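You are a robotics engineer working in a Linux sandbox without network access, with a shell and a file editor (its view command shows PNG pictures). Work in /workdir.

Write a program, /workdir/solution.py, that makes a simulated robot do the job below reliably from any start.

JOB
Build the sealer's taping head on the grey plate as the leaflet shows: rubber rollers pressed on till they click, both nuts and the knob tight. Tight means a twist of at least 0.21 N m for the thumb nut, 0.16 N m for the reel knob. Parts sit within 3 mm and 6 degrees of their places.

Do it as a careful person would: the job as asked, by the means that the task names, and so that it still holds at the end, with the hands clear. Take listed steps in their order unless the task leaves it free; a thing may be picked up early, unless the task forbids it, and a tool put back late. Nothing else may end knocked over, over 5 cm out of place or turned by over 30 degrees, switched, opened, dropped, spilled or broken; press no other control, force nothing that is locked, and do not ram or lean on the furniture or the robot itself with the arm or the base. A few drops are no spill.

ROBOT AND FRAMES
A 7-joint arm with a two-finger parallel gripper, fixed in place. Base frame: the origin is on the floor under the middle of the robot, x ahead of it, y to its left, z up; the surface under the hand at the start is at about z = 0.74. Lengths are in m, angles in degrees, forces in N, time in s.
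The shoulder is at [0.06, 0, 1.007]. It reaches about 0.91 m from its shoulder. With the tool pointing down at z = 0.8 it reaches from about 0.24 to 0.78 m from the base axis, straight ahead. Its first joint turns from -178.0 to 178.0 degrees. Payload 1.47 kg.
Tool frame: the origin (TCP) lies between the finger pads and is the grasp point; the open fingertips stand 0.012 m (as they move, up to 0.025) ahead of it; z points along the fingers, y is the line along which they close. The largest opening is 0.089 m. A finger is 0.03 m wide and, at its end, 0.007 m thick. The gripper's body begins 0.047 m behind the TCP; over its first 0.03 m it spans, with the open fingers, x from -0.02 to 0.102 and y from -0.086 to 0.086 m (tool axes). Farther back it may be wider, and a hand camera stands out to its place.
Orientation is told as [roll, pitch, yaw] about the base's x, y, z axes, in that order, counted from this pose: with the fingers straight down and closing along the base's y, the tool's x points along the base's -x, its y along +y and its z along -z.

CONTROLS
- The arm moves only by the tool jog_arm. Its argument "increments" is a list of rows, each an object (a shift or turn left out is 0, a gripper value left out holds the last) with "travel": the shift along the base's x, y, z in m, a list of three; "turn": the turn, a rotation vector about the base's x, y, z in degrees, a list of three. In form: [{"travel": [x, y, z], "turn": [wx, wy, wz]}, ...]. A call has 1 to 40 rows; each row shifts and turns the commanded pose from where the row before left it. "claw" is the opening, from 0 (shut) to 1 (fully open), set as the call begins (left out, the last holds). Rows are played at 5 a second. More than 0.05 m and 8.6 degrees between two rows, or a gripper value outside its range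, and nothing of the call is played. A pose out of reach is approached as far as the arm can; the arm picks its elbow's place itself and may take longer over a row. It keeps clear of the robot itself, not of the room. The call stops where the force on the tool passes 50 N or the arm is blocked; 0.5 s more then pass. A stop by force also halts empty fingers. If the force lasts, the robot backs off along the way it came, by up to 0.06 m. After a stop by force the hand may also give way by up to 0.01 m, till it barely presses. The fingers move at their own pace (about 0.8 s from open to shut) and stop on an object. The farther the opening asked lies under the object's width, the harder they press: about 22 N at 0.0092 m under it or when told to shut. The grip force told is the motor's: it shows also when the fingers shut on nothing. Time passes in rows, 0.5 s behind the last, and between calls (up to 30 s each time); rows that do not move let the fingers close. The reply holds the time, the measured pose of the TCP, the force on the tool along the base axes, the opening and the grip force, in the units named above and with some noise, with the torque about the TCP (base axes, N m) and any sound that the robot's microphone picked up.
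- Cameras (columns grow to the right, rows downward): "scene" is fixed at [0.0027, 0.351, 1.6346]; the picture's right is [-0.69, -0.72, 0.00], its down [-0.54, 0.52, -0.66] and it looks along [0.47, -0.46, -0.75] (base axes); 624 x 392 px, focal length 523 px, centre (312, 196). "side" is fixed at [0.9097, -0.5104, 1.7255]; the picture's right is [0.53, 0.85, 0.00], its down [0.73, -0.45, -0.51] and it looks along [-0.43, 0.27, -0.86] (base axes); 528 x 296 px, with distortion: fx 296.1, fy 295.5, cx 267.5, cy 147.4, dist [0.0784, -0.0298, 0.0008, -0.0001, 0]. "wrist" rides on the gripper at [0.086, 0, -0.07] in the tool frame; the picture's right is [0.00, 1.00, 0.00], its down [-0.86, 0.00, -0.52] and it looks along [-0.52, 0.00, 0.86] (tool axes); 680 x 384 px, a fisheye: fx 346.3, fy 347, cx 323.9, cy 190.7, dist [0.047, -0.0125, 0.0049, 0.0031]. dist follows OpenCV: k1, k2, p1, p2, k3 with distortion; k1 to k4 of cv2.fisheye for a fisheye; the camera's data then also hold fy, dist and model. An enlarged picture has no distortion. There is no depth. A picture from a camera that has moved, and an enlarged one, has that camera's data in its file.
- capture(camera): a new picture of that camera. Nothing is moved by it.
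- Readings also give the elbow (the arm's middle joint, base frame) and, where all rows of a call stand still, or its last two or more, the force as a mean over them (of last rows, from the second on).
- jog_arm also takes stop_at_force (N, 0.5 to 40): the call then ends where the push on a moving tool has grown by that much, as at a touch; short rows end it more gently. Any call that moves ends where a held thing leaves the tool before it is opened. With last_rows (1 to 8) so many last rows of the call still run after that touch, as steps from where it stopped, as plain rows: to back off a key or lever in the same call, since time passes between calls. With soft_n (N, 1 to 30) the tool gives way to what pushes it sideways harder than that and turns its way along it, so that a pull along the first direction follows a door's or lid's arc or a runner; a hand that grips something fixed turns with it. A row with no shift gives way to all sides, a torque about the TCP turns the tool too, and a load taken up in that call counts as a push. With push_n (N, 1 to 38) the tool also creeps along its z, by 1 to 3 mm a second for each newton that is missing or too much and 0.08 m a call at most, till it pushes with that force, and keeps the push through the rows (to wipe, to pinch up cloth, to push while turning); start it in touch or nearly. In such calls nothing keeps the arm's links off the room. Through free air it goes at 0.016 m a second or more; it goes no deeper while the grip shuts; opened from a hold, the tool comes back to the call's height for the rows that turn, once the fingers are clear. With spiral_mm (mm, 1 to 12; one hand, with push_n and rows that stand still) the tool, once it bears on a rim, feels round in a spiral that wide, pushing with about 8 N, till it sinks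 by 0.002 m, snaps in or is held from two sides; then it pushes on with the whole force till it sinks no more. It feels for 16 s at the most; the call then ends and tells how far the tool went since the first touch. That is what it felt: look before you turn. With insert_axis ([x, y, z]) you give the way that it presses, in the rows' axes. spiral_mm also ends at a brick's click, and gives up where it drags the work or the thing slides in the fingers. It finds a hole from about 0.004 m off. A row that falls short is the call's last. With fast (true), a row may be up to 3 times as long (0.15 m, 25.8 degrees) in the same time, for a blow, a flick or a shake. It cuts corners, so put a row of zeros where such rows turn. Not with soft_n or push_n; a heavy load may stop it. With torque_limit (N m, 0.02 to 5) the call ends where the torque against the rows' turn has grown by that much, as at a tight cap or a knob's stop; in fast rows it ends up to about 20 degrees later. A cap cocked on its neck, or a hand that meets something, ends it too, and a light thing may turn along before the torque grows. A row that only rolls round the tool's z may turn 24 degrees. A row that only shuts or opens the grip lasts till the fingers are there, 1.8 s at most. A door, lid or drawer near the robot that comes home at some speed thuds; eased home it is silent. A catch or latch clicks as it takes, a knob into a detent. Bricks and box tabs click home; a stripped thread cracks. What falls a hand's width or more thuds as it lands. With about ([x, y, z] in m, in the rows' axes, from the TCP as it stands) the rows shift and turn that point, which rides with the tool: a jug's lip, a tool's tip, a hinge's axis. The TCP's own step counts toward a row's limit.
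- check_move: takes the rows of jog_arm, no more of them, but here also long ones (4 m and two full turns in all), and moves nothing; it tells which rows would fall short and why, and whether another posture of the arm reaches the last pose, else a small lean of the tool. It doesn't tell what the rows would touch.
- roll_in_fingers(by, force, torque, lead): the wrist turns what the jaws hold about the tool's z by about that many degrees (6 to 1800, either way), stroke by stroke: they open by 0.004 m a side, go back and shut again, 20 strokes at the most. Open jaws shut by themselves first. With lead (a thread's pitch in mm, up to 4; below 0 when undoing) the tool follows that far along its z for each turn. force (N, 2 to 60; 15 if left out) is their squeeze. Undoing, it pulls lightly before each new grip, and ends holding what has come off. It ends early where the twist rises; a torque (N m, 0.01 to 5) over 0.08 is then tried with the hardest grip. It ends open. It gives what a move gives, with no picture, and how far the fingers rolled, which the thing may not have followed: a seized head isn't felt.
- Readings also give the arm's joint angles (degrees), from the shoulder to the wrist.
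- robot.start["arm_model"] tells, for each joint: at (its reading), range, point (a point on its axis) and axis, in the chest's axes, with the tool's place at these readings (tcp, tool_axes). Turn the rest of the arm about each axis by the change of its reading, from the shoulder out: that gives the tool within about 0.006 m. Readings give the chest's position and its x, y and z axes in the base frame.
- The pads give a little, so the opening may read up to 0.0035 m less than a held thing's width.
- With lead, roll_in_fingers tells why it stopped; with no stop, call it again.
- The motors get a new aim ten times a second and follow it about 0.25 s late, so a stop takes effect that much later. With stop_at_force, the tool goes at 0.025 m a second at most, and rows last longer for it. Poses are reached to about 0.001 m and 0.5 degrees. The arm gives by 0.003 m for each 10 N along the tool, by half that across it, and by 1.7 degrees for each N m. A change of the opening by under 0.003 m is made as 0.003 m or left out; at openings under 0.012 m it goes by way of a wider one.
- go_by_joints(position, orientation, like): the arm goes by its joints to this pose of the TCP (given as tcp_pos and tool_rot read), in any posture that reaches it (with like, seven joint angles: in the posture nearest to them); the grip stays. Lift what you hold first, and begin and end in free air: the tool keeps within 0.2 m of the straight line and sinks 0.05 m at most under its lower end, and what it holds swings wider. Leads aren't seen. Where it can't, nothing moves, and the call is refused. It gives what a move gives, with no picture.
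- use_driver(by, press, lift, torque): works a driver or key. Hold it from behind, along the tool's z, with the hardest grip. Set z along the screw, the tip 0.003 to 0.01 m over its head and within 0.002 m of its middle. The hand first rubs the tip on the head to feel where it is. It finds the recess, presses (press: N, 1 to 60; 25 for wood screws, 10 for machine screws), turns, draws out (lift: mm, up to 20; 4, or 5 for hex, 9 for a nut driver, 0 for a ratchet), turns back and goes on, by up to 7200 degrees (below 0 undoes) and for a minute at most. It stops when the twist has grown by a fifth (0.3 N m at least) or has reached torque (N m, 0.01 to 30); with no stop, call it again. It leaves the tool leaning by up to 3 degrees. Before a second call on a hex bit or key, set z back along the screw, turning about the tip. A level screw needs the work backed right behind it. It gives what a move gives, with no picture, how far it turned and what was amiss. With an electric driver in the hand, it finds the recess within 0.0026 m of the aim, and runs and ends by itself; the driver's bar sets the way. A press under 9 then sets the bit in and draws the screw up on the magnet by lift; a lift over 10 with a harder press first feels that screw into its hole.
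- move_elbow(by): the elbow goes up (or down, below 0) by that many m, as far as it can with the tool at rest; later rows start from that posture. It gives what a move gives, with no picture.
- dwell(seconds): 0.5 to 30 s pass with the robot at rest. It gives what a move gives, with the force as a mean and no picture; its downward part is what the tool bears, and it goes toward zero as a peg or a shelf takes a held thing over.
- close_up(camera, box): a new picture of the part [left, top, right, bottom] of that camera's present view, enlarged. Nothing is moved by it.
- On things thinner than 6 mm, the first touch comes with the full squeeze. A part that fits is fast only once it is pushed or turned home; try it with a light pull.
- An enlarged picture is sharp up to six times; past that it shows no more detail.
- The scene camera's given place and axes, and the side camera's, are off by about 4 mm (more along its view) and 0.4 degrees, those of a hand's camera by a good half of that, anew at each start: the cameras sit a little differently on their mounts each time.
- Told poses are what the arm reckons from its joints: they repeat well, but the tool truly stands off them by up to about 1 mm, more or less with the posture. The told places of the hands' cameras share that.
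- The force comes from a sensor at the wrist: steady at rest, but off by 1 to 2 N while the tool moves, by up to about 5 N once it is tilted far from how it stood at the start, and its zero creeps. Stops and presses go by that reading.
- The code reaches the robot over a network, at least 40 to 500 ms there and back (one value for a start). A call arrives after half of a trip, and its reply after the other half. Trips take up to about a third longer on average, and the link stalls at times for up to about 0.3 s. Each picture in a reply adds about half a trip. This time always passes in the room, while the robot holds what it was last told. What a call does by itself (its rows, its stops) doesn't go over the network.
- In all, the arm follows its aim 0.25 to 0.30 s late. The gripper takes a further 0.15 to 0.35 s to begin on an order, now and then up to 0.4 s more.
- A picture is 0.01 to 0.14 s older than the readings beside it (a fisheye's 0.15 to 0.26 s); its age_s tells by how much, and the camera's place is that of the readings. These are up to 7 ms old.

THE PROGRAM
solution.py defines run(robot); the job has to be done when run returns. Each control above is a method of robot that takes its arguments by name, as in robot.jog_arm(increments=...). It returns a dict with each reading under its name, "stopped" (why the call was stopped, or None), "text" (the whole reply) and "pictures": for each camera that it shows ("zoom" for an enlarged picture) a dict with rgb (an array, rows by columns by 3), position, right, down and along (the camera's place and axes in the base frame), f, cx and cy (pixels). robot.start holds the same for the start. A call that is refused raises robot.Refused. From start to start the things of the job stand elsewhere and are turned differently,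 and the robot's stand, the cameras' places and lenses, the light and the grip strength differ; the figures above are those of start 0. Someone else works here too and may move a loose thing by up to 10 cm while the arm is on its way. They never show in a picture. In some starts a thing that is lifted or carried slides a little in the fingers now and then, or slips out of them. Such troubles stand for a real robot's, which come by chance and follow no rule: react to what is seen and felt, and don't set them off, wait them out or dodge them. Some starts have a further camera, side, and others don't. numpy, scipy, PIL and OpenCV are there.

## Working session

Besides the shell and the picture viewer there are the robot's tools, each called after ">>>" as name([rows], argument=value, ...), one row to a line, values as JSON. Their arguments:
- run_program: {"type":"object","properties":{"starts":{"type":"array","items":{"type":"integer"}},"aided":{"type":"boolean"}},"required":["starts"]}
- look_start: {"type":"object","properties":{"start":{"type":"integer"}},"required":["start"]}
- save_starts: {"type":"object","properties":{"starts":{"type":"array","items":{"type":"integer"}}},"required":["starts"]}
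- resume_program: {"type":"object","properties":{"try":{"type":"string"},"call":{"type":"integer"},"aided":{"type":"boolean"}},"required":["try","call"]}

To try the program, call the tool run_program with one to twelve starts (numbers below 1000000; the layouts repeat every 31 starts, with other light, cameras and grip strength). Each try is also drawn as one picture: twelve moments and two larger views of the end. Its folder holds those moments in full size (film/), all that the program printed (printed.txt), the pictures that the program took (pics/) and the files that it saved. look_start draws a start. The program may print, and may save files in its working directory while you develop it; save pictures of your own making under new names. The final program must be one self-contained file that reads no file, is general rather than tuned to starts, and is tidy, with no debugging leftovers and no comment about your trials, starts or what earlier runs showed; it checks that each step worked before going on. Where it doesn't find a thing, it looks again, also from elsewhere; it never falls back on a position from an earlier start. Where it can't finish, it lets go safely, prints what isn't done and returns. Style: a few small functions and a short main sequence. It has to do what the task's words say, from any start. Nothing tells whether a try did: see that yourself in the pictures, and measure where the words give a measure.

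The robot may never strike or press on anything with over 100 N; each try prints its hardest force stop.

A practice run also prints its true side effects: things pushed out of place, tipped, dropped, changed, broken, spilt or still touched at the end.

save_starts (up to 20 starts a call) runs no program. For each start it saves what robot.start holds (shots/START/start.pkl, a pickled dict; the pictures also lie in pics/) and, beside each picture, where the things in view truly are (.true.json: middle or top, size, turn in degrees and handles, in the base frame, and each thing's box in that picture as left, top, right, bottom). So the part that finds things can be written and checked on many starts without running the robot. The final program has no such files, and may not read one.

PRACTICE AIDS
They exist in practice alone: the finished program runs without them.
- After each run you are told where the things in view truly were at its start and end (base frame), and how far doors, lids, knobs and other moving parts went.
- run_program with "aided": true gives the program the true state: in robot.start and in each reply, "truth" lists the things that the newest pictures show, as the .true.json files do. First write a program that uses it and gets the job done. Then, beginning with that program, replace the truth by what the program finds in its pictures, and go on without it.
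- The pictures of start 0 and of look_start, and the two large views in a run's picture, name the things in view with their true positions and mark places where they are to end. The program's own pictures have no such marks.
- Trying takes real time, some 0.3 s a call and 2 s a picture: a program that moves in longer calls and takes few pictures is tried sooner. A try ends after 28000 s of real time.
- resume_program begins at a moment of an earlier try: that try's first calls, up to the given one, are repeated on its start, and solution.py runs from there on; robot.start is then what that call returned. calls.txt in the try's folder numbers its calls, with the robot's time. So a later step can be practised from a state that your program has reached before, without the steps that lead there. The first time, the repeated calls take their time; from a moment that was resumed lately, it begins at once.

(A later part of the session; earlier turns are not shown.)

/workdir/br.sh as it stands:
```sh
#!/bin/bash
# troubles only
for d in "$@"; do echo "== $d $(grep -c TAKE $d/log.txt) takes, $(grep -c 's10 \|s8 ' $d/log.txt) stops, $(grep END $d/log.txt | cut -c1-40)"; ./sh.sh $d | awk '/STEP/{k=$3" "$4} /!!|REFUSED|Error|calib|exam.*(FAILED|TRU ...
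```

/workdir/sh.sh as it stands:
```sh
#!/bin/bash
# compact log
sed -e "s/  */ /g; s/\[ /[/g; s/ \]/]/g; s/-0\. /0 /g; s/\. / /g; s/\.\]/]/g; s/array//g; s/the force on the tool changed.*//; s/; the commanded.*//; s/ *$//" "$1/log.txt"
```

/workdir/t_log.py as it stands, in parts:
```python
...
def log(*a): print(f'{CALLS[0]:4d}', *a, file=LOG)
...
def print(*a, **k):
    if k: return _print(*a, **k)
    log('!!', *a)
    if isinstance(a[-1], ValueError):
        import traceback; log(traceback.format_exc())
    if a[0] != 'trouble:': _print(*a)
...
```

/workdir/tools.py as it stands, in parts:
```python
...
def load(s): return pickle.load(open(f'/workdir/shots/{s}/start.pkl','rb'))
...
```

View /workdir/tmp/o.jpg

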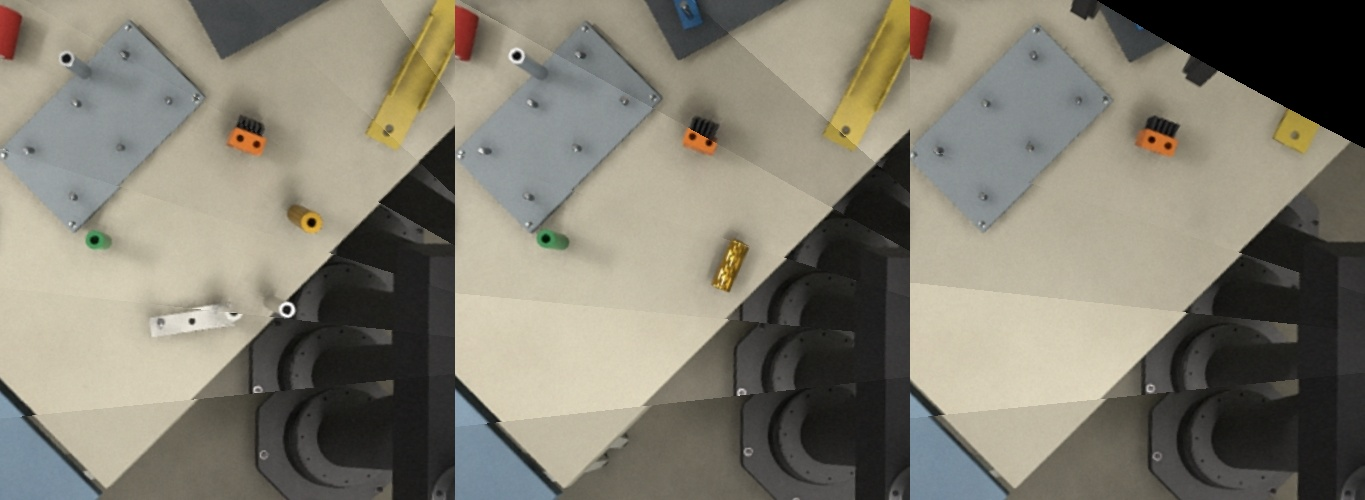

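```bash
cd /workdir; ls runs/028_start194/pics | sed -n '1,3p;40,60p' | tr '\n' ' '; ls runs/028_start194/f01[01]*jpg; ./br.sh runs/028_start187 runs/028_start164 runs/028_start200 runs/028_start202 runs/028_start197 | grep -v "seat nut\|seat knob\|REFUSED"
```

```text
000_scene.json 000_scene.png 000_side.json 067_zoom.png 077_zoom.json 077_zoom.png 087_zoom.json 087_zoom.png 090_zoom.json 090_zoom.png 099_zoom.json 099_zoom.png 1001_wrist.json 1001_wrist.png 1005_wrist.json 1005_wrist.png 1008_wrist.json 1008_wrist.png 1011_wrist.json 1011_wrist.png 1014_wrist.json 1014_wrist.png 1017_wrist.json 1017_wrist.png runs/028_start194/f0101_load_short.jpg
runs/028_start194/f0101_look_at_load_short.jpg
runs/028_start194/f0101_take_aim_plate.jpg
runs/028_start194/f0106_height_over_seat_short.jpg
runs/028_start194/f0111_confirm_knurled.jpg
runs/028_start194/f0114_confirm_knurled.jpg
== runs/028_start187 42 takes, 51 stops, 1281 END wall 2825
 46 calib [1.9 -1.4 0 -0.5 -0.4 -0.1] mount [1.1 1.4 -4.7 0.1 -0.3 -0.2] 0.46 <>
 84 !! DROP short arm from 93 <short arm>
 103 TAKE short arm [181.4 432.2 750.6] tilt 15/92 >15/88 awk18 [72 24 0 119 -11 50 57] <short arm>
 222 seat spacer -1.2 0.92 TRUE [-0.4 3.3 -0.3] tilt 0/0 <spacer clock>
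 227 conf spacer [0 0 0] [0 0 0] 0.02 multi 0.03 TRUE [3.5 35.4 -21] tilt 90/0 <spacer clock>
 248 !! the spacer is not where it was <spacer clock>
 272 conf spacer [0 0 0] [0 0 0] 0.04 multi 0.13 TRUE [24 0 -21] tilt 90/0 <spacer clock>
 290 !! the spacer is not where it was <spacer clock>
 296 conf spacer [-1 -1.3 0] [0 0 0.1] 0.89 TRUE [3.1 1 0] tilt 90/90 <spacer clock>
 299 conf spacer [-0.2 -0.6 -0] [0 0 0.1] 0.88 TRUE [3.3 1.6 0] tilt 90/90 <spacer clock>
 303 !! stopped in row 2: the held thing left the tool <spacer clock>
 323 TAKE spacer [702.4 -40.6 748] tilt 33/90 >60/0 awk16 [-3 35 0 110 70 14 116] <spacer clock>
 400 !! DROP nut from 97 <nut clock>
 443 conf nut [-1.7 -1.3 -0] [0 0 1.4] 0.76 TRUE [2.7 3 0.2] tilt 90/90 <nut clock>
 573 seat red roller -1.4 1.00 TRUE [1.3 3.4 -0.6] tilt 180/0 <red roller>
 587 conf black roller [0.3 -0.2 -0] [0 0 0.1] 0.86 TRUE [-1.9 3.2 0.1] tilt 90/90 <black roller>
 639 !! DROP brush from 89 <brush clock>
 661 TAKE brush [200.3 355.1 757.1] tilt 33/90 >60/0 awk34 [70 29 0 112 -3 72 -27] <brush clock>
 777 !! DROP knob from 54 <knob clock>
 802 conf knob [-1.2 -2.1 -0] [0 0 0] 0.52 multi 0.53 flip 0.35 TRUE [3.7 2 0.2] tilt 180/0 <knob clock>
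 805 conf knob [0.3 0.5 -0] [0 0 0] 0.64 multi 0.64 flip 0.45 TRUE [3.4 1.5 0.2] tilt 180/0 <knob clock>
 822 conf knob [-4.5 -0.3 -0] [0 0 -0.1] 0.73 TRUE [4 1.3 0] tilt 90/90 <knob clock>
 825 conf knob [0.3 0.5 -0] [0 0 0.1] 0.64 multi 0.64 TRUE [3.7 0.8 0.1] tilt 90/90 <knob clock>
 886 !! the knob does not go on <knob clock>
 943 !! the knob does not go on <knob clock>
 990 !! the knob sits askew in the fingers <knob clock>
1047 !! the knob does not go on <knob clock>
1104 !! the knob does not go on <knob clock>
1151 !! the knob sits askew in the fingers <knob clock>
1207 !! the knob sits askew in the fingers <knob clock>
1281 !! the taping head is built <knob clock>
== runs/028_start164 49 takes, 5 stops, 1403 END wall 2769
 46 calib [-0.5 -3 0 0 0.2 -0.2] mount [-1.3 -0.2 1.9 -0.2 -0.3 0.1] 0.51 <>
 63 !! DROP long arm from 58 <long arm>
 126 !! DROP short arm from 52 <short arm>
 209 !! DROP knurled roller from 93 <knurled roller>
 305 !! DROP guide roller from 88 <guide roller>
 324 TAKE guide roller [257.2 459.3 753.8] tilt 21/81 >60/0 awk19 [66 37 0 97 2 67 4] <guide roller>
 442 !! DROP nut from 93 <nut clock>
 461 TAKE nut [666.3 -145.6 746.1] tilt 60/180 >30/90 awk28 [-12 49 0 127 3 -56 -0] <nut clock>
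 473 !! stopped in row 5: the held thing left the tool <nut clock>
 492 TAKE nut [656.3 -139.3 746.1] tilt 60/180 >30/90 awk28 [-12 48 0 129 3 -57 -0] <nut clock>
 650 TAKE black roller [289.2 175 756.9] tilt 33/90 >60/0 awk34 [48 11 0 140 -16 61 14] <black roller>
 666 !! stopped in row 2: <black roller>
 680 !! the black roller has shifted <black roller>
 718 !! the held thing left the tool <black roller>
 773 !! the held thing left the tool <black roller>
 795 TAKE black roller [480.2 472.9 757] tilt 33/90 >60/0 awk34 [60 57 0 65 -32 74 -27] <black roller>
 855 !! DROP brush from 70 <brush clock>
 881 TAKE brush [178.4 316.3 757.1] tilt 33/90 >60/0 awk34 [73 22 0 123 -5 67 18] <brush clock>
 979 !! DROP tape from 84 <tape clock>
1023 conf knob [0 0 0] [0 0 -0] 0.08 multi 0.17 flip 0.08 TRUE [-20.4 5.6 0.2] tilt 0/0 <knob clock>
1042 !! the knob is not where it was <knob clock>
1059 !! DROP knob from 97 <knob clock>
1078 exam knob FAILED [612.6 23.5 752.2] [0 0 0] [0 0 0] best 0.32 last 0.09 TRUE [-0.6 -0.5 8.2] tilt 153/0 <knob clock>
1117 exam knob ok [402.5 244.3 771.3] [-0.6 -0.3 0.7] [3.1 2.9 176.4] best 0.45 last 0.24 TRUE [212 -219.5 -14] tilt 153/90 <knob clock>
1117 TAKE knob [401.9 244 772] tilt 15/90 >0/90 awk39 [30 11 0 138 25 36 150] <knob clock>
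1121 conf knob [0 0 0] [0 0 -0] 0.10 multi 0.15 TRUE [212 -219.5 -14] tilt 153/90 <knob clock>
1143 exam knob ok [538.8 310.3 771.2] [-6.4 6.4 -11.3] [1.6 -1.9 0.3] best 0.51 last 0.36 TRUE [81.3 -292.1 -2] tilt 153/90 <knob clock>
1143 !! the knob is not where it was <knob clock>
1159 !! there is no room to take the knob <knob clock>
1199 exam knob FAILED [612.5 23.3 752.2] [0 0 0] [0 0 -0] best 0.33 last 0.10 TRUE [-0.5 -0.3 8.1] tilt 153/0 <knob clock>
1205 exam knob ok [520.6 109 771.9] [1.1 11.5 0] [-2.6 -1.7 -179.4] best 0.38 last 0.05 TRUE [88.6 -99 -14] tilt 153/90 <knob clock>
1209 conf knob [0 0 0] [0 0 0] 0.03 multi 0.11 TRUE [88.6 -99 -14] tilt 153/90 <knob clock>
1231 exam knob ok [535.5 310.8 771.4] [2.3 0 0.6] [-1.4 1.5 0.3] best 0.50 last 0.44 TRUE [75.9 -286.2 -14] tilt 153/90 <knob clock>
1231 !! the knob is not where it was <knob clock>
1236 conf knob [0 0 0] [0 0 0] 0.00 multi 0.04 TRUE [75.9 -286.2 -14] tilt 153/90 <knob clock>
1258 exam knob ok [547.4 78.6 772.1] [-4.6 3.8 -12.1] [1.7 1.5 178.9] best 0.42 last 0.10 TRUE [71 -57.8 -2] tilt 153/90 <knob clock>
1258 !! the knob is not where it was <knob clock>
1259 TAKE knob [542.8 82.4 760] tilt 30/90 >60/0 awk39 [10 16 0 137 88 15 65] <knob clock>
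1263 conf knob [0 0 0] [0 0 -0] 0.12 multi 0.13 TRUE [71 -57.8 -2] tilt 153/90 <knob clock>
1285 exam knob ok [557.2 286.4 771.2] [-2.6 -3.3 0.8] [-2.5 2.9 2.3] best 0.47 last 0.18 TRUE [59 -258.5 -14] tilt 153/90 <knob clock>
1285 !! the knob is not where it was <knob clock>
1286 TAKE knob [554.7 283.1 772] tilt 21/90 >15/90 awk39 [26 50 0 71 9 78 156] <knob clock>
1290 conf knob [0 0 0] [0 0 0] 0.00 multi 0.00 TRUE [59 -258.5 -14] tilt 153/90 <knob clock>
1303 !! the knob is not where it was <knob clock>
1343 exam knob ok [612.8 23.2 746.6] [-0.7 -0.3 6.4] [3 16.8 -7.2] best 0.42 last 0.42 TRUE [-0.6 0.5 2.7] tilt 153/17 <knob clock>
1343 TAKE knob [612.1 22.9 753] tilt 56/163 >30/90 awk39 [-12 29 0 124 100 46 -128] <knob clock>
1347 conf knob [0 -2.1 -0] [0 0 -6.1] 0.49 multi 0.50 flip 0.34 TRUE [-0.6 2.7 2.7] tilt 153/17 <knob clock>
1350 conf knob [0.9 0.9 -0] [0 0 -5.3] 0.55 multi 0.55 flip 0.45 TRUE [-1.4 1.8 2.7] tilt 153/17 <knob clock>
1403 !! the taping head is built <knob clock>
== runs/028_start200 36 takes, 20 stops, 1039 END wall 2364
 46 calib [-2 -1 0 -0.1 -0.2 0] mount [-2.6 -2.1 -1.7 -0.2 0.1 -0.1] 0.45 <>
 103 !! DROP short arm from 79 <short arm>
 242 !! DROP cover from 62 <cover clock>
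 320 !! DROP nut from 56 <nut clock>
 343 TAKE nut [587.2 -123.2 746.1] tilt 60/180 >30/90 awk28 [-12 45 0 143 3 -68 0] <nut clock>
 370 conf nut [1.2 -1.1 -0] [0 0 -2.5] 0.73 TRUE [-3.5 0.6 0.3] tilt 90/90 <nut clock>
 394 !! stopped in row 5: the held thing left the tool <nut clock>
 416 TAKE nut [562.9 -3.1 746.1] tilt 60/180 >30/90 awk28 [-24 37 0 114 67 68 -149] <nut clock>
 439 conf nut [4.3 3.6 0] [0 0 0.3] 0.71 TRUE [-3.3 -0.4 0.2] tilt 90/90 <nut clock>
 442 conf nut [1.2 -1.2 -0] [0 0 0.7] 0.73 TRUE [-4.5 0.7 0.3] tilt 90/90 <nut clock>
 539 !! DROP red roller from 89 <red roller>
 568 conf red roller [0.9 -0.7 0] [0 0 -0.6] 0.95 TRUE [-3.1 0.6 0] tilt 90/90 <red roller>
 650 !! DROP black roller from 96 <black roller>
 716 !! DROP brush from 52 <brush clock>
 856 !! DROP knob from 88 <knob clock>
 928 !! the knob does not go on <knob clock>
1004 !! the knob does not go on <knob clock>
1039 !! the taping head is built <knob clock>
== runs/028_start202 30 takes, 26 stops,  855 END wall 2024
 46 calib [0.3 0.1 0 0 0.1 -0] mount [-1.9 -0.8 -0.7 -0.2 0.3 0.1] 0.48 <>
 83 !! DROP short arm from 65 <short arm>
 137 !! stopped in row 5: the held thing left the tool <knurled roller>
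 163 conf knurled roller [1.3 -1.9 0] [0 0 -0.9] 0.77 TRUE [-2.9 3.1 0.2] tilt 90/90 <knurled roller>
 310 !! the cover does not go on <cover clock>
 367 !! the cover does not go on <cover clock>
 445 !! stopped in row 4: the held thing left the tool <nut clock>
 550 TAKE black roller [412.7 418.5 765] tilt 33/90 >60/0 awk34 [46 57 0 60 9 94 42] <black roller>
 614 !! DROP brush from 74 <brush clock>
 636 TAKE brush [203.3 274.5 757] tilt 32/90 >60/0 awk34 [56 17 0 131 10 64 34] <brush clock>
 706 !! stopped in row 4: the held thing left the tool <hub clock>
 855 !! the taping head is built <knob clock>
== runs/028_start197 30 takes, 5 stops,  763 END wall 1805
 58 calib [0.2 0.8 0 0.1 0.5 -0.2] mount [-0.9 -0.2 3 -0.1 0.2 0.2] 0.53 <>
 92 !! the held thing left the tool <short arm>
 114 TAKE short arm [569 -154.6 764.8] tilt 4/92 >2/88 awk18 [-14 35 0 101 -4 47 14] <short arm>
 143 !! stopped in row 5: the held thing left the tool <short arm>
 391 !! stopped in row 5: the held thing left the tool <nut clock>
 410 TAKE nut [466.7 -421.4 746.1] tilt 60/180 >30/90 awk28 [-47 47 0 135 -2 -61 -0] <nut clock>
 513 !! stopped in row 4: the held thing left the tool <red roller>
 660 !! stopped in row 5: the held thing left the tool <hub clock>
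 763 !! the taping head is built <knob clock>
```

```bash
cd /workdir; ./sh.sh runs/028_start187 | awk '$1>=826 && $1<=990 || $1>=1207' | cut -c1-150 | grep -v STEP
```

```text
 828 jog_ shut F [-0.8 -0.2 -0.4] z 27.0 w 39.6 g 27
 833 load knob [-0.1 0.5 0.1 0 0.5 0] 0.66 0.72
 835 jog_ s4 F [-1.5 0 -0.5] z 29.4 w 39.6 g 27 row 10:
 837 TAKE knob [605 65 752.2] tilt 0/0 >0/0 [7 31 0 110 0 39 7]
 841 conf knob [-2.1 -0.5 -0] [0 0 0] 0.54 multi 0.54 flip 0.22
 844 conf knob [0 0.1 -0] [0 0 0] 0.54 multi 0.53 flip 0.22
 847 jog_ shut F [-1.2 0.3 -0.7] z 28.5 w 39.6 g 27
 851 load knob [-0.3 0.4 0 -0.1 0.1 -0] 0.46 0.47
 851 fit take_aim plate [0.1 0.2 0 0 0 0] 0.78
 853 jog_ s8 F [-1 0.1 0.1] z 112.1 w 39.6 g 27 row 4:
 856 load knob [-0.2 0 0.1 -0.2 1.8 0] 0.40 0.50
 856 fit take_aim plate [0.5 -0.2 0 0 0 -0] 0.20
 858 jog_ s8 F [-1 0 -0.5] z 115.3 w 39.6 g 27 row 3:
 861 load knob [0.1 0 0 -0.1 -0.3 0] 0.49 0.48
 861 fit take_aim plate [1.3 1.1 0 0 0 0] 0.12
 863 jog_ s8 F [-1.1 0.2 0.1] z 115.6 w 39.6 g 27 row 3:
 866 load knob [0.1 0 0 0 -0.3 0] 0.51 0.50
 866 fit take_aim plate [1.4 1.4 0 0 0 0] 0.38
 868 jog_ s8 F [-1.3 0 -0.1] z 115.2 w 39.6 g 27 row 3:
 871 load knob [0 0 0 0 -0.2 0] 0.50 0.50 TRUE [1.6 2 0.8] tilt 3/0
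 871 fit take_aim plate [0.7 0.2 0 0 0 0] 0.30
 873 jog_ s8 F [-1.3 0.2 -0.2] z 115.0 w 39.6 g 26 row 4:
 876 load knob [0.1 0 0 0 -0.2 0] 0.44 0.48 TRUE [1.4 1.5 0.9] tilt 3/0
 876 fit take_aim plate [0.4 -0.1 0 0 0 -0] 0.35
 878 jog_ s8 F [-0.8 0.1 -0.2] z 114.9 w 39.6 g 26 row 3:
 881 load knob [0 0.1 0 0 -0.1 0] 0.39 0.48 TRUE [1.5 2.2 0.6] tilt 4/1
 881 fit take_aim plate [0.7 0.5 0 0 0 0] 0.48
 883 jog_ s8 F [-1.2 0.1 -0.1] z 114.9 w 39.6 g 26 row 4:
 886 load knob [0 0 0 0 0 -0] 0.39 0.49 TRUE [1.4 1.6 0.7] tilt 5/0
 886 fit take_aim plate [-0.1 -0.1 0 0 0 -0] 0.31
 886 !! trouble: the knob does not go on
 890 load knob [1.3 0.1 -0.3 0.1 -3.9 0] 0.38 0.50
 892 jog_ s4 F [-1 0 -0.3] z 27.7 w 39.6 g 27 row 9:
 894 TAKE knob [695 -25 752.2] tilt 0/0 >0/0 [-2 46 0 84 0 50 -2]
 898 conf knob [0.2 0.1 -0] [0 0 0] 0.53 multi 0.54 flip 0.24
 901 conf knob [-0.2 0 -0] [0 0 0] 0.57 multi 0.57 flip 0.26
 904 jog_ shut F [-1.2 -0.2 -0.7] z 28.5 w 39.6 g 27
 908 load knob [-0.1 0.4 0 0 0.2 -0] 0.43 0.48
 908 fit take_aim plate [0.7 0 0 0 0 -0] 0.36 TRUE [-3.2 1 -0.7] tilt 0/0
 910 jog_ s8 F [-1.3 -0.1 -0.4] z 115.7 w 39.6 g 26 row 3:
 913 load knob [-0.1 0 0 0 0.2 0] 0.46 0.48
 913 fit take_aim plate [-0.2 0 0 0 0 0] 0.00 TRUE [-3.1 0.8 -0.8] tilt 0/0
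 915 jog_ s8 F [-1.2 -0.2 -0.2] z 115.6 w 39.6 g 27 row 3:
 918 load knob [0 0 0 0 0 0] 0.49 0.49
 918 fit take_aim plate [-0.2 0 0 0 0 0] 0.30 TRUE [-3.1 0.8 -0.8] tilt 0/0
 920 jog_ s8 F [-1.5 -0.3 -0.2] z 115.6 w 39.6 g 27 row 3:
 923 load knob [0 0 0 0 -0.1 0] 0.48 0.48
 923 fit take_aim plate [-0.2 0 0 0 0 0] 0.43 TRUE [-3.1 0.9 -0.8] tilt 0/0
 925 jog_ s8 F [-1.3 -0.2 -0.6] z 115.6 w 39.6 g 26 row 3:
 928 load knob [0.1 0 0 0 -0.1 0] 0.50 0.50
 928 fit take_aim plate [0.1 0 0 0 0 -0] 0.31 TRUE [-3.1 0.9 -0.7] tilt 0/0
 930 jog_ s8 F [-1.5 -0.2 -0.5] z 115.8 w 39.6 g 27 row 3:
 933 load knob [0 0 0 0 -0.2 0] 0.48 0.48
 933 fit take_aim plate [-0.2 0 0 0 0 0] 0.29
 935 jog_ s8 F [-1.7 -0.1 -0.6] z 115.3 w 39.6 g 26 row 3:
 938 load knob [0 0.1 0 0 -0.2 0] 0.41 0.49 TRUE [1.1 1.5 0.7] tilt 4/0
 938 fit take_aim plate [0.2 0.5 0 0 0 0] 0.50 TRUE [-3.6 0.7 -0.7] tilt 0/0
 940 jog_ s8 F [-1.2 -0.2 -0.8] z 115.1 w 39.6 g 27 row 3:
 943 load knob [0.1 0 0 0 -0.2 0] 0.39 0.49 TRUE [0.8 1.8 0.4] tilt 4/0
 943 fit take_aim plate [0.2 0.5 0 0 0 0] 0.50 TRUE [-4.1 0.5 -0.7] tilt 0/0
 943 !! trouble: the knob does not go on
 947 load knob [0.1 0 0 0 -0.2 0] 0.46 0.50 TRUE [1.9 1.1 0.2] tilt 3/0
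 949 jog_ s4 F [-1.6 -0.3 -0.4] z 28.6 w 39.6 g 26 row 10:
 951 TAKE knob [695 -25 752.2] tilt 0/0 >0/0 [-2 46 0 84 0 50 -2]
 955 conf knob [0.8 0 -0] [0 0 0] 0.53 multi 0.53 flip 0.24
 958 conf knob [0.1 -0.1 -0] [0 0 0] 0.56 multi 0.56 flip 0.27
 961 jog_ shut F [-1.5 -0.3 -1] z 28.8 w 39.6 g 26
 965 load knob [-0.9 0.5 0 0 0.2 0] 0.44 0.48
 965 fit take_aim plate [-0.3 -0.1 0 0 0 -0] 0.53 TRUE [-3.8 0.3 -0.7] tilt 0/0
 967 jog_ s8 F [-1.4 -0.2 -0.6] z 116.3 w 39.6 g 27 row 3:
 970 load knob [-0.1 0 0 0 0.2 -0] 0.48 0.48
 970 fit take_aim plate [0.5 0.2 0 0 0 0] 0.38 TRUE [-4.3 0.6 -0.7] tilt 0/0
 972 jog_ s8 F [-1.1 -0.2 -0.6] z 115.9 w 39.6 g 27 row 3:
 975 load knob [0 0 0 0 0.1 0] 0.49 0.48
 975 fit take_aim plate [-0.3 0.3 0 0 0 0] 0.46 TRUE [-4.3 0.1 -0.7] tilt 0/0
 977 jog_ s8 F [-1.4 -0.4 -0.9] z 115.9 w 39.6 g 27 row 3:
 980 load knob [0 0 0 0 -0.3 -0] 0.46 0.47
 980 fit take_aim plate [0.1 -0.2 0 0 0 -0] 0.45 TRUE [-4.2 0.3 -0.7] tilt 0/0
 982 jog_ s8 F [-1.2 -0.6 -1.4] z 115.4 w 39.6 g 26 row 3:
 985 load knob [0 0.1 0 0 0 -0] 0.38 0.48 TRUE [1 2.1 0.5] tilt 6/0
 985 fit take_aim plate [-0.4 0.1 0 0 0 0] 0.47 TRUE [-4.1 0 -0.8] tilt 0/0
 987 jog_ s8 F [-1.3 -0.2 -0.4] z 115.3 w 39.6 g 26 row 4:
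 990 load knob [1.1 -0.1 0.2 -0.1 -4.6 -0] 0.38 0.50
 990 fit take_aim plate [-0.2 -0.3 0 0 0 -0] 0.36 TRUE [-3.7 0 -0.8] tilt 0/0
 990 !! trouble: the knob sits askew in the fingers
1207 load knob [-1.2 0 0.8 -0.1 2.1 0] 0.35 0.51
1207 fit take_aim plate [0.4 -0.3 0 0 0 -0] 0.04
1207 !! trouble: the knob sits askew in the fingers
1211 load knob [0 0 0 0 0.1 0] 0.49 0.49
1213 jog_ s4 F [-0.9 -0.3 -0.5] z 29.5 w 39.6 g 26 row 10:
1215 TAKE knob [695 -25 752.2] tilt 0/0 >0/0 [-2 46 0 84 0 50 -2]
1219 conf knob [0.4 0.6 -0] [0 0 0] 0.56 multi 0.56 flip 0.24
1222 conf knob [0.3 -0.5 -0] [0 0 0] 0.56 multi 0.56 flip 0.28
1225 jog_ shut F [-0.5 -0.4 -1.1] z 28.1 w 39.6 g 26
1229 load knob [0.1 0.5 0 0 0.2 0] 0.48 0.50
1229 fit take_aim plate [0.1 0.6 0 0 0 0] 0.23
1245 locate plate [(1.4, ([468.3, 291.1, 749.6]), 0), (1.12, ([483 , 272.5, 749.6]), 0), (1.07, ([458.6, 303.4, 749.6]), 0)]
1248 load knob [-0.2 0 0 0 0.2 0] 0.51 0.52
1248 fit take_aim plate [0.3 -0.8 0 0 0 -0] 1.00
1250 jog_ s8 F [2.2 -0.4 -1.3] z 112.4 w 39.6 g 26 row 4:
1253 load knob [-0.7 -0.2 0.7 -0.2 2.1 0.1] 0.35 0.50
1253 fit take_aim plate [0.2 0.1 0 0 0 0] 0.12
1255 jog_ s8 F [0.7 -1.1 -2.7] z 113.1 w 39.6 g 27 row 3:
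1258 load knob [-1.2 0.1 0 -0.1 0.2 0] 0.52 0.50
1258 fit take_aim plate [-0.3 0 0 0 0 0] 0.60
1260 jog_ s8 F [-0.8 -0.3 -0.4] z 115.7 w 39.6 g 27 row 3:
1263 load knob [0 0 0 0 0.2 0] 0.51 0.50
1263 fit take_aim plate [0.2 -0.2 0 0 0 -0] 0.47
1265 jog_ s8 F [-0.9 -0.3 -1.1] z 115.2 w 39.6 g 27 row 3:
1268 load knob [0 0 -0.1 0 -0.3 0] 0.45 0.51 TRUE [2 1.8 0.9] tilt 3/0
1268 fit take_aim plate [-0.1 -0.1 0 0 0 -0] 0.54
1270 jog_ s8 F [-0.9 -0.3 -1] z 114.8 w 39.6 g 27 row 4:
1273 load knob [1.1 0 -0.2 0 -3 0] 0.39 0.50
1273 fit take_aim plate [0.1 -0.1 0 0 0 -0] 0.47
1275 jog_ s8 F [-3.5 -0.3 0.6] z 112.2 w 39.6 g 27 row 3:
1277 jog_ s4 F [-4.3 -0.3 -0.3] z 111.6 w 39.6 g 26 row 6:
1280 seat knob 6.8 0.58 TRUE [-0.5 1.7 7.1] tilt 0/0
1281 !! the taping head is built
1281 END wall 2825
```

```bash
cd /workdir; ./sh.sh runs/028_start202 | awk '$1>=245 && $1<=430' | cut -c1-150 | grep -v STEP
```

```text
 247 conf spacer [-0.2 0 0] [0 0 0] 0.92
 250 jog_ shut F [0 -0.3 -0.2] z 69.0 w 16.1 g 28
 254 load spacer [-0.1 0.3 -0.1 0.1 0.1 -0] 0.85 0.87
 254 fit take_aim plate [0.4 0.9 0 0 0 0.1] 0.79
 260 seat spacer 0.5 0.81
 260 TAKE cover [349.1 171 744.7] tilt 0/0 >0/0 [31 1 0 156 0 23 -85]
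 265 conf cover [0.1 -1.4 -0] [0.1 0 -0] 0.94
 268 conf cover [-0.1 -0.4 0] [-0.1 -0.1 -0] 0.93
 271 jog_ shut F [0.3 -0.3 0.1] z 26.2 w 40.0 g 28
 275 load cover [-0.1 0.3 -0.2 -0.1 0 -0] 0.82 0.83
 275 fit take_aim plate [-0.2 -0.3 0 0 0 -0.2] 0.59
 277 jog_ s10 F [0 -0.5 -0.7] z 102.8 w 40.0 g 28 row 6:
 280 load cover [0.4 -0.1 4 -0.1 -1.2 -0] 0.53 0.83
 280 fit take_aim plate [-0.1 0.4 0 0 0 -0] 0.60
 282 jog_ s10 F [-0.3 -0.5 0.4] z 105.7 w 40.0 g 27 row 7:
 285 load cover [0.1 0 0 0 -0.3 -0] 0.83 0.83
 285 fit take_aim plate [0.1 -0.4 0 0 0 -0.1] 0.56
 287 jog_ s10 F [-0.4 -0.7 -0.4] z 102.8 w 40.0 g 27 row 7:
 290 load cover [0.3 0 -0.1 0 -1.1 -0.1] 0.84 0.84
 290 fit take_aim plate [0.1 -0.3 0 0 0 0] 0.62
 292 jog_ s10 F [-1.3 0.6 -0.1] z 109.6 w 40.0 g 27 row 6:
 295 load cover [-0.3 0 4 -0.1 0.6 0.1] 0.46 0.83
 295 fit take_aim plate [0.1 0.2 0 0 0 -0] 0.63
 297 jog_ s10 F [-0.2 0.4 0.4] z 107.0 w 40.0 g 27 row 7:
 300 load cover [-0.2 0 0 0.1 0.7 0] 0.83 0.83
 300 fit take_aim plate [0 -0.2 0 0 0 0] 0.67
 302 jog_ s10 F [0.2 -0.1 -0.3] z 122.4 w 40.0 g 28 row 4:
 305 load cover [0 0 0 0 -0.1 0] 0.81 0.81
 305 fit take_aim plate [0 0 0 0 0 -0] 0.59
 307 jog_ s10 F [-1.1 -0.9 1.3] z 122.5 w 40.0 g 27 row 4:
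 310 load cover [0 0 0 0 0 0] 0.83 0.83
 310 fit take_aim plate [0.1 0.3 0 0 0 0.1] 0.59
 310 !! trouble: the cover does not go on
 314 load cover [0.5 -0.1 0.2 -0.2 -0.2 -0.1] 0.80 0.78
 316 jog_ s4 F [-0.3 -0.4 -1.1] z 34.6 w 40.0 g 27 row 10:
 318 TAKE cover [695 -25 744.7] tilt 0/0 >0/0 [-2 46 0 84 0 50 -2]
 322 conf cover [0.6 0.4 0] [-0.1 0.2 -0.3] 0.92
 325 conf cover [-0.2 0.1 0] [0 0.2 -0.1] 0.93
 328 jog_ shut F [0.2 -0.5 0] z 26.4 w 40.0 g 28
 332 load cover [-0.2 0.3 -0.6 0.1 0.3 -0.1] 0.81 0.82
 332 fit take_aim plate [-0.1 0 0 0 0 -0] 0.58
 334 jog_ s10 F [0.2 -0.2 -0.4] z 114.2 w 40.0 g 28 row 4:
 337 load cover [0 0 -0.2 0 -0.2 -0] 0.81 0.81
 337 fit take_aim plate [-0.5 -0.3 0 0 0 -0] 0.61
 339 jog_ s10 F [-1 -0.3 0.3] z 101.2 w 40.0 g 28 row 6:
 342 load cover [0.1 0 -0.1 0 -0.1 -0] 0.82 0.82
 342 fit take_aim plate [0.4 -0.3 0 0 0 0] 0.59
 344 jog_ s10 F [-0.7 -0.8 -0.1] z 114.0 w 40.0 g 28 row 4:
 347 load cover [0 0 2.3 -0.1 0.2 -0] 0.50 0.81
 347 fit take_aim plate [0.2 0.3 0 0 0 0] 0.60
 349 jog_ s10 F [0.4 -0.3 -0.3] z 116.4 w 40.0 g 28 row 4:
 352 load cover [0.1 0 0 0 -0.1 0] 0.83 0.83
 352 fit take_aim plate [-0.2 -0.1 0 0 0 0] 0.60
 354 jog_ s10 F [0 -0.4 -0.7] z 116.6 w 40.0 g 27 row 3:
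 357 load cover [0 0 0 0 -0.1 0] 0.82 0.81
 357 fit take_aim plate [0.5 0.2 0 0 0 -0] 0.59
 359 jog_ s10 F [-0.2 -0.5 0.2] z 103.3 w 40.0 g 28 row 7:
 362 load cover [0 0 0 0 0.1 -0] 0.82 0.83
 362 fit take_aim plate [-0.5 0 0 0 0 -0] 0.56
 364 jog_ s10 F [0.3 0.1 -1.1] z 116.6 w 40.0 g 28 row 4:
 367 load cover [0.1 0 0 0 -0.1 0] 0.83 0.83
 367 fit take_aim plate [0 -0.2 0 0 0 0] 0.59
 367 !! trouble: the cover does not go on
 371 load cover [0.5 -0.1 0.2 -0.2 -0.3 -0.1] 0.83 0.84
 373 jog_ s4 F [0.1 -0.4 -1.3] z 28.7 w 40.0 g 28 row 10:
 375 TAKE cover [695 -25 744.7] tilt 0/0 >0/0 [-2 46 0 84 0 50 -2]
 379 conf cover [0.3 0.1 0] [-0.1 0.2 -0.3] 0.93
 382 conf cover [0.4 0.3 0] [0 0.2 -0] 0.95
 385 jog_ shut F [0.1 -0.5 -0.6] z 25.9 w 40.0 g 28
 389 load cover [0.2 0.3 2.2 0 0.5 -0.1] 0.54 0.82
 389 fit take_aim plate [0.1 0.1 0 0 0 0] 0.59
 395 seat cover 0.9 0.91
 395 TAKE nut [725.6 307 748.6] tilt 10/0 >10/0 [26 61 0 59 -6 51 29]
 399 conf nut [-0.6 -1.2 -0] [0 0 0] 0.65 multi 0.65 flip 0.30
 402 conf nut [-0.3 0 0] [0 0 0] 0.71 flip 0.33
 405 jog_ shut F [-0.4 -0.3 -0.1] z 29.0 w 27.5 g 28
 409 load nut [-0.3 0.2 0 0 0 -0] 0.63 0.57
 411 jog_ s4 F [-0.3 -0.7 -0.5] z 28.5 w 27.5 g 28 row 10:
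 413 TAKE nut [395 185 748.6] tilt 0/0 >0/0 [29 8 0 147 0 25 -1]
 417 conf nut [1.5 0.6 -0] [0 0 0] 0.65 flip 0.34
 420 conf nut [-0.8 -0.4 -0] [0 0 0] 0.74 flip 0.31
 423 jog_ shut F [-0.3 -0.7 -0.3] z 27.1 w 27.5 g 28
 427 load nut [0.1 0.2 0 0 0 -0] 0.60 0.63
 427 fit take_aim plate [0.3 -0.6 0 0 0 0] 0.77
 429 jog_ s8 F [-0.3 -0.1 0.3] z 109.2 w 27.5 g 28 row 4:
```

```bash
cd /workdir/runs; python3 - <<'EOF'
import cv2,numpy as np,glob
fs=['028_start187/f0851_take_aim_plate.jpg','028_start187/f0851_load_knob.jpg','028_start187/f0871_take_aim_plate.jpg','028_start202/f0275_take_aim_plate.jpg','028_start202/f0275_load_cover.jpg','028_start202/f0389_load_cover.jpg']
ims=[cv2.imread(f) for f in fs]; print([i.shape for i in ims])
ims=[cv2.resize(i,(520,520)) for i in ims]
cv2.imwrite('/workdir/tmp/o.jpg',np.vstack([np.hstack(ims[:3]),np.hstack(ims[3:])]))
EOF
```

```text
[(680, 680, 3), (680, 680, 3), (680, 680, 3), (680, 680, 3), (680, 680, 3), (680, 680, 3)]
```

View /workdir/tmp/o.jpg

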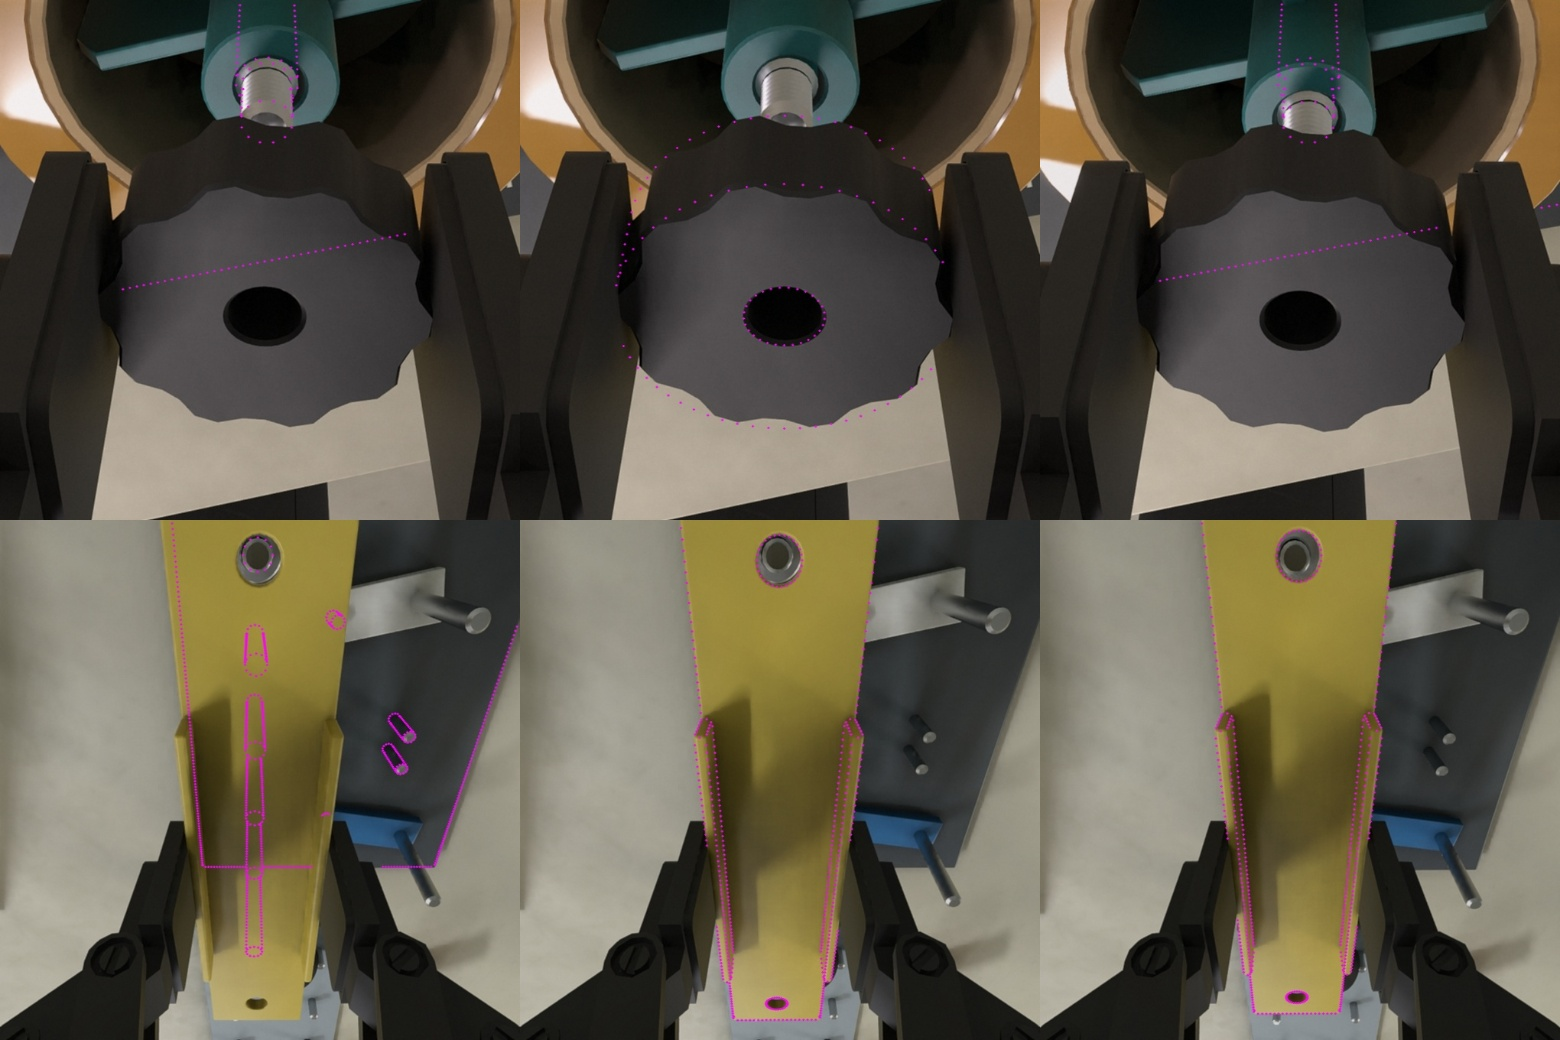

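```bash
cd /workdir; cat > tmp/att.py <<'EOF'
import glob,re,sys,collections
tot=collections.defaultdict(list)
for d in sorted(sum((glob.glob(f'/workdir/runs/{p}*') for p in sys.argv[1:]),[])):
    try: L=open(d+'/log.txt').read().split('\n')
    except: continue
    n=0; kind=None; out=[]
    for l in L:
        m=re.match(r'\s*\d+ STEP (.*) clock',l)
        if m and m[1]!=kind: kind=m[1]; n=0
        if 'fit take_aim' in l: n+=1
        if re.match(r'\s*\d+\s+seat ',l) and n: tot[kind].append(n); n=0
for k,v in tot.items(): print(k,len(v),sorted(collections.Counter(v).items()))
EOF
python3 tmp/att.py 025 026 027 028; python3 -c "
import json;print(json.load(open('/workdir/shots/1/pics/000_scene.true.json'))['things'][:1])"
```

```text
long arm 26 [(1, 26)]
short arm 23 [(1, 23)]
knurled roller 25 [(1, 24), (2, 1)]
guide roller 25 [(1, 24), (17, 1)]
spacer 47 [(1, 47)]
cover 26 [(1, 18), (2, 3), (3, 3), (7, 1), (17, 1)]
nut 49 [(1, 40), (2, 5), (3, 2), (7, 1), (8, 1)]
red roller 25 [(1, 21), (2, 4)]
black roller 23 [(1, 22), (2, 1)]
brush 24 [(1, 22), (2, 1), (7, 1)]
hub 25 [(1, 25)]
tape 24 [(1, 24)]
knob 25 [(1, 18), (2, 1), (4, 1), (7, 1), (11, 1), (19, 1), (56, 1), (78, 1)]
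[{'name': 'taping head plate', 'centre': [0.475, 0.295, 0.784], 'size': [0.33, 0.16, 0.088], 'yaw': -49.0, 'tilt': 0, 'foot_top_z': [0.74, 0.828], 'box': [264, 145, 387, 233]}]
```

```bash
cd /workdir; for n in 187 200; do ./sh.sh runs/028_start$n | awk '/STEP/{k=$3" "$4} /take_aim/{if(k!="knob clock"||n==200) printf "%s %s %s %s %s %s| ", $1,substr(k,1,5),$5,$6,$10,$11} /s10|s8/{if(k!="knob clock"||n==200) printf "(z%s) ", $9}' n=$n; echo; done; for d in runs/02[5-7]*; do ./sh.sh $d | awk -v d=$d '/STEP/{k=$3} /s10 /{if(k=="cover"||k=="brush") printf "%s %s z%s; ", substr(d,15), k, $9}'; done
```

```text
61 long  [0.2 0.2 -0.1] 0.63| 154 short [-0.1 0 0.1] 0.62| 175 knurl [-0.7 0.9 0] 0.57| 195 guide [0.6 -1.2 -0.1] 0.60| 216 space [1.2 0.5 0] 0.74| 357 space [-2.3 -0.9 0.1] 0.83| 378 cover [1.3 1.1 -0.2] 0.60| 473 nut c [0.5 -1 0] 0.69| (z108.9) 512 nut c [-1.2 -0.2 0] 0.86| (z109.7) 559 red r arm [-1.2 0 0.1]| 614 black arm [-0.3 0 -0.1]| (z70.7) 695 brush [0.7 0.2 -0.1] 0.82| (z62.6) 733 hub c [-0.6 -0.4 -0] 0.99| 754 tape  [-0.4 -0.1 0.1] 0.75| 
80 long  [-0.1 0.2 0] 0.64| 136 short [0.7 -0.3 -0] 0.66| 157 knurl [-1.6 -0.6 0] 0.85| 178 guide [0.2 0.5 0] 0.76| 199 space [0.3 -0.2 -0] 0.92| (z72.5) 219 space [0.6 -0.1 0] 0.76| 279 cover [0 0.1 -0.1] 0.58| 469 nut c [-0.1 0 0] 0.85| (z109.4) 490 nut c [0.1 -0.6 0] 0.78| (z109.3) 595 red r arm [-0.6 0 -0.1]| (z69.0) 686 black arm [-1 0 0.3]| 773 brush [-0.3 1.2 -0] 0.77| 794 hub c [0.8 -1 0.1] 0.97| 815 tape  [0 -0.1 -0] 0.92| 893 knob  [0 0.4 0] 0.78| (z113.1) 898 knob  [1.1 -0.1 -0] 0.14| (z116.4) 903 knob  [1.2 -0.2 -0] 0.09| (z116.1) 908 knob  [1.1 -0.4 -0] 0.04| (z116.0) 913 knob  [0.5 -0.2 -0] 0.05| (z115.9) 918 knob  [1 -0.7 -0] 0.04| (z116.0) 923 knob  [0.9 -0.6 -0] 0.05| (z116.0) 928 knob  [1 -0.4 -0] 0.05| 950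 knob  [0.1 -0.2 -0] 0.05| 969 knob  [0.6 -0.9 -0] 0.75| (z116.2) 974 knob  [-0.3 -0.6 -0] 0.84| (z112.8) 979 knob  [1.4 -0.8 -0] 0.60| (z115.9) 984 knob  [0 -0.2 -0] 0.53| (z116.1) 989 knob  [-0.1 -0.1 -0] 0.56| (z115.9) 994 knob  [0 -0.1 -0] 0.59| (z115.9) 999 knob  [-0.1 -0.1 -0] 0.52| (z115.7) 1004 knob  [-0.1 -0.1 -0] 0.62| 1026 knob  [0.1 -0.1 -0] 0.44| (z115.9) 1031 knob  [-0.2 0.1 0] 0.55| (z112.6) 
124 cover z98.6; 124 cover z95.8; 127 cover z102.0; 130 brush z87.8; 130 brush z87.4; 130 brush z87.5; 130 brush z87.4; 130 brush z87.6; 130 brush z87.3; 130 brush z63.5; 134 brush z61.6; 136 cover z97.9; 136 brush z62.1; 137 cover z101.5; 137 cover z101.2; 137 cover z101.9; 137 cover z101.5; 137 cover z110.3; 137 cover z100.3; 137 cover z95.5; 137 cover z98.9; 137 brush z61.9; 156 brush z61.8; 166 cover z98.5; 169 cover z98.5; 
```

```bash
cd /workdir/runs; ls 028_start200 | grep -v "^f[0-9]\|^state\|^scan"; grep -n "^89[0-8]\b" 028_start200/calls.txt | cut -c1-420; python3 - <<'EOF'
import cv2,numpy as np,glob
fs=['028_start200/f0893_take_aim_plate.jpg','028_start200/f0898_take_aim_plate.jpg','028_start200/f0903_take_aim_plate.jpg','028_start187/f0851_take_aim_plate.jpg','028_start187/f0856_take_aim_plate.jpg','028_start187/f0861_take_aim_plate.jpg']
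ims=[cv2.resize(cv2.imread(f),(460,460)) for f in fs]
cv2.imwrite('/workdir/tmp/o.jpg',np.vstack([np.hstack(ims[:3]),np.hstack(ims[3:])]))
EOF
```

```text
calls.txt
film
film.png
log.txt
pics
printed.txt
solution.py
890:890 1763.5 s jog_arm
891:891 1766.3 s go_by_joints
892:892 1768.3 s jog_arm
893:893 1768.6 s close_up
894:894 1770.8 s jog_arm
895:895 1772.2 s jog_arm
896:896 1774.2 s jog_arm
897:897 1776.2 s jog_arm
898:898 1776.5 s close_up
```

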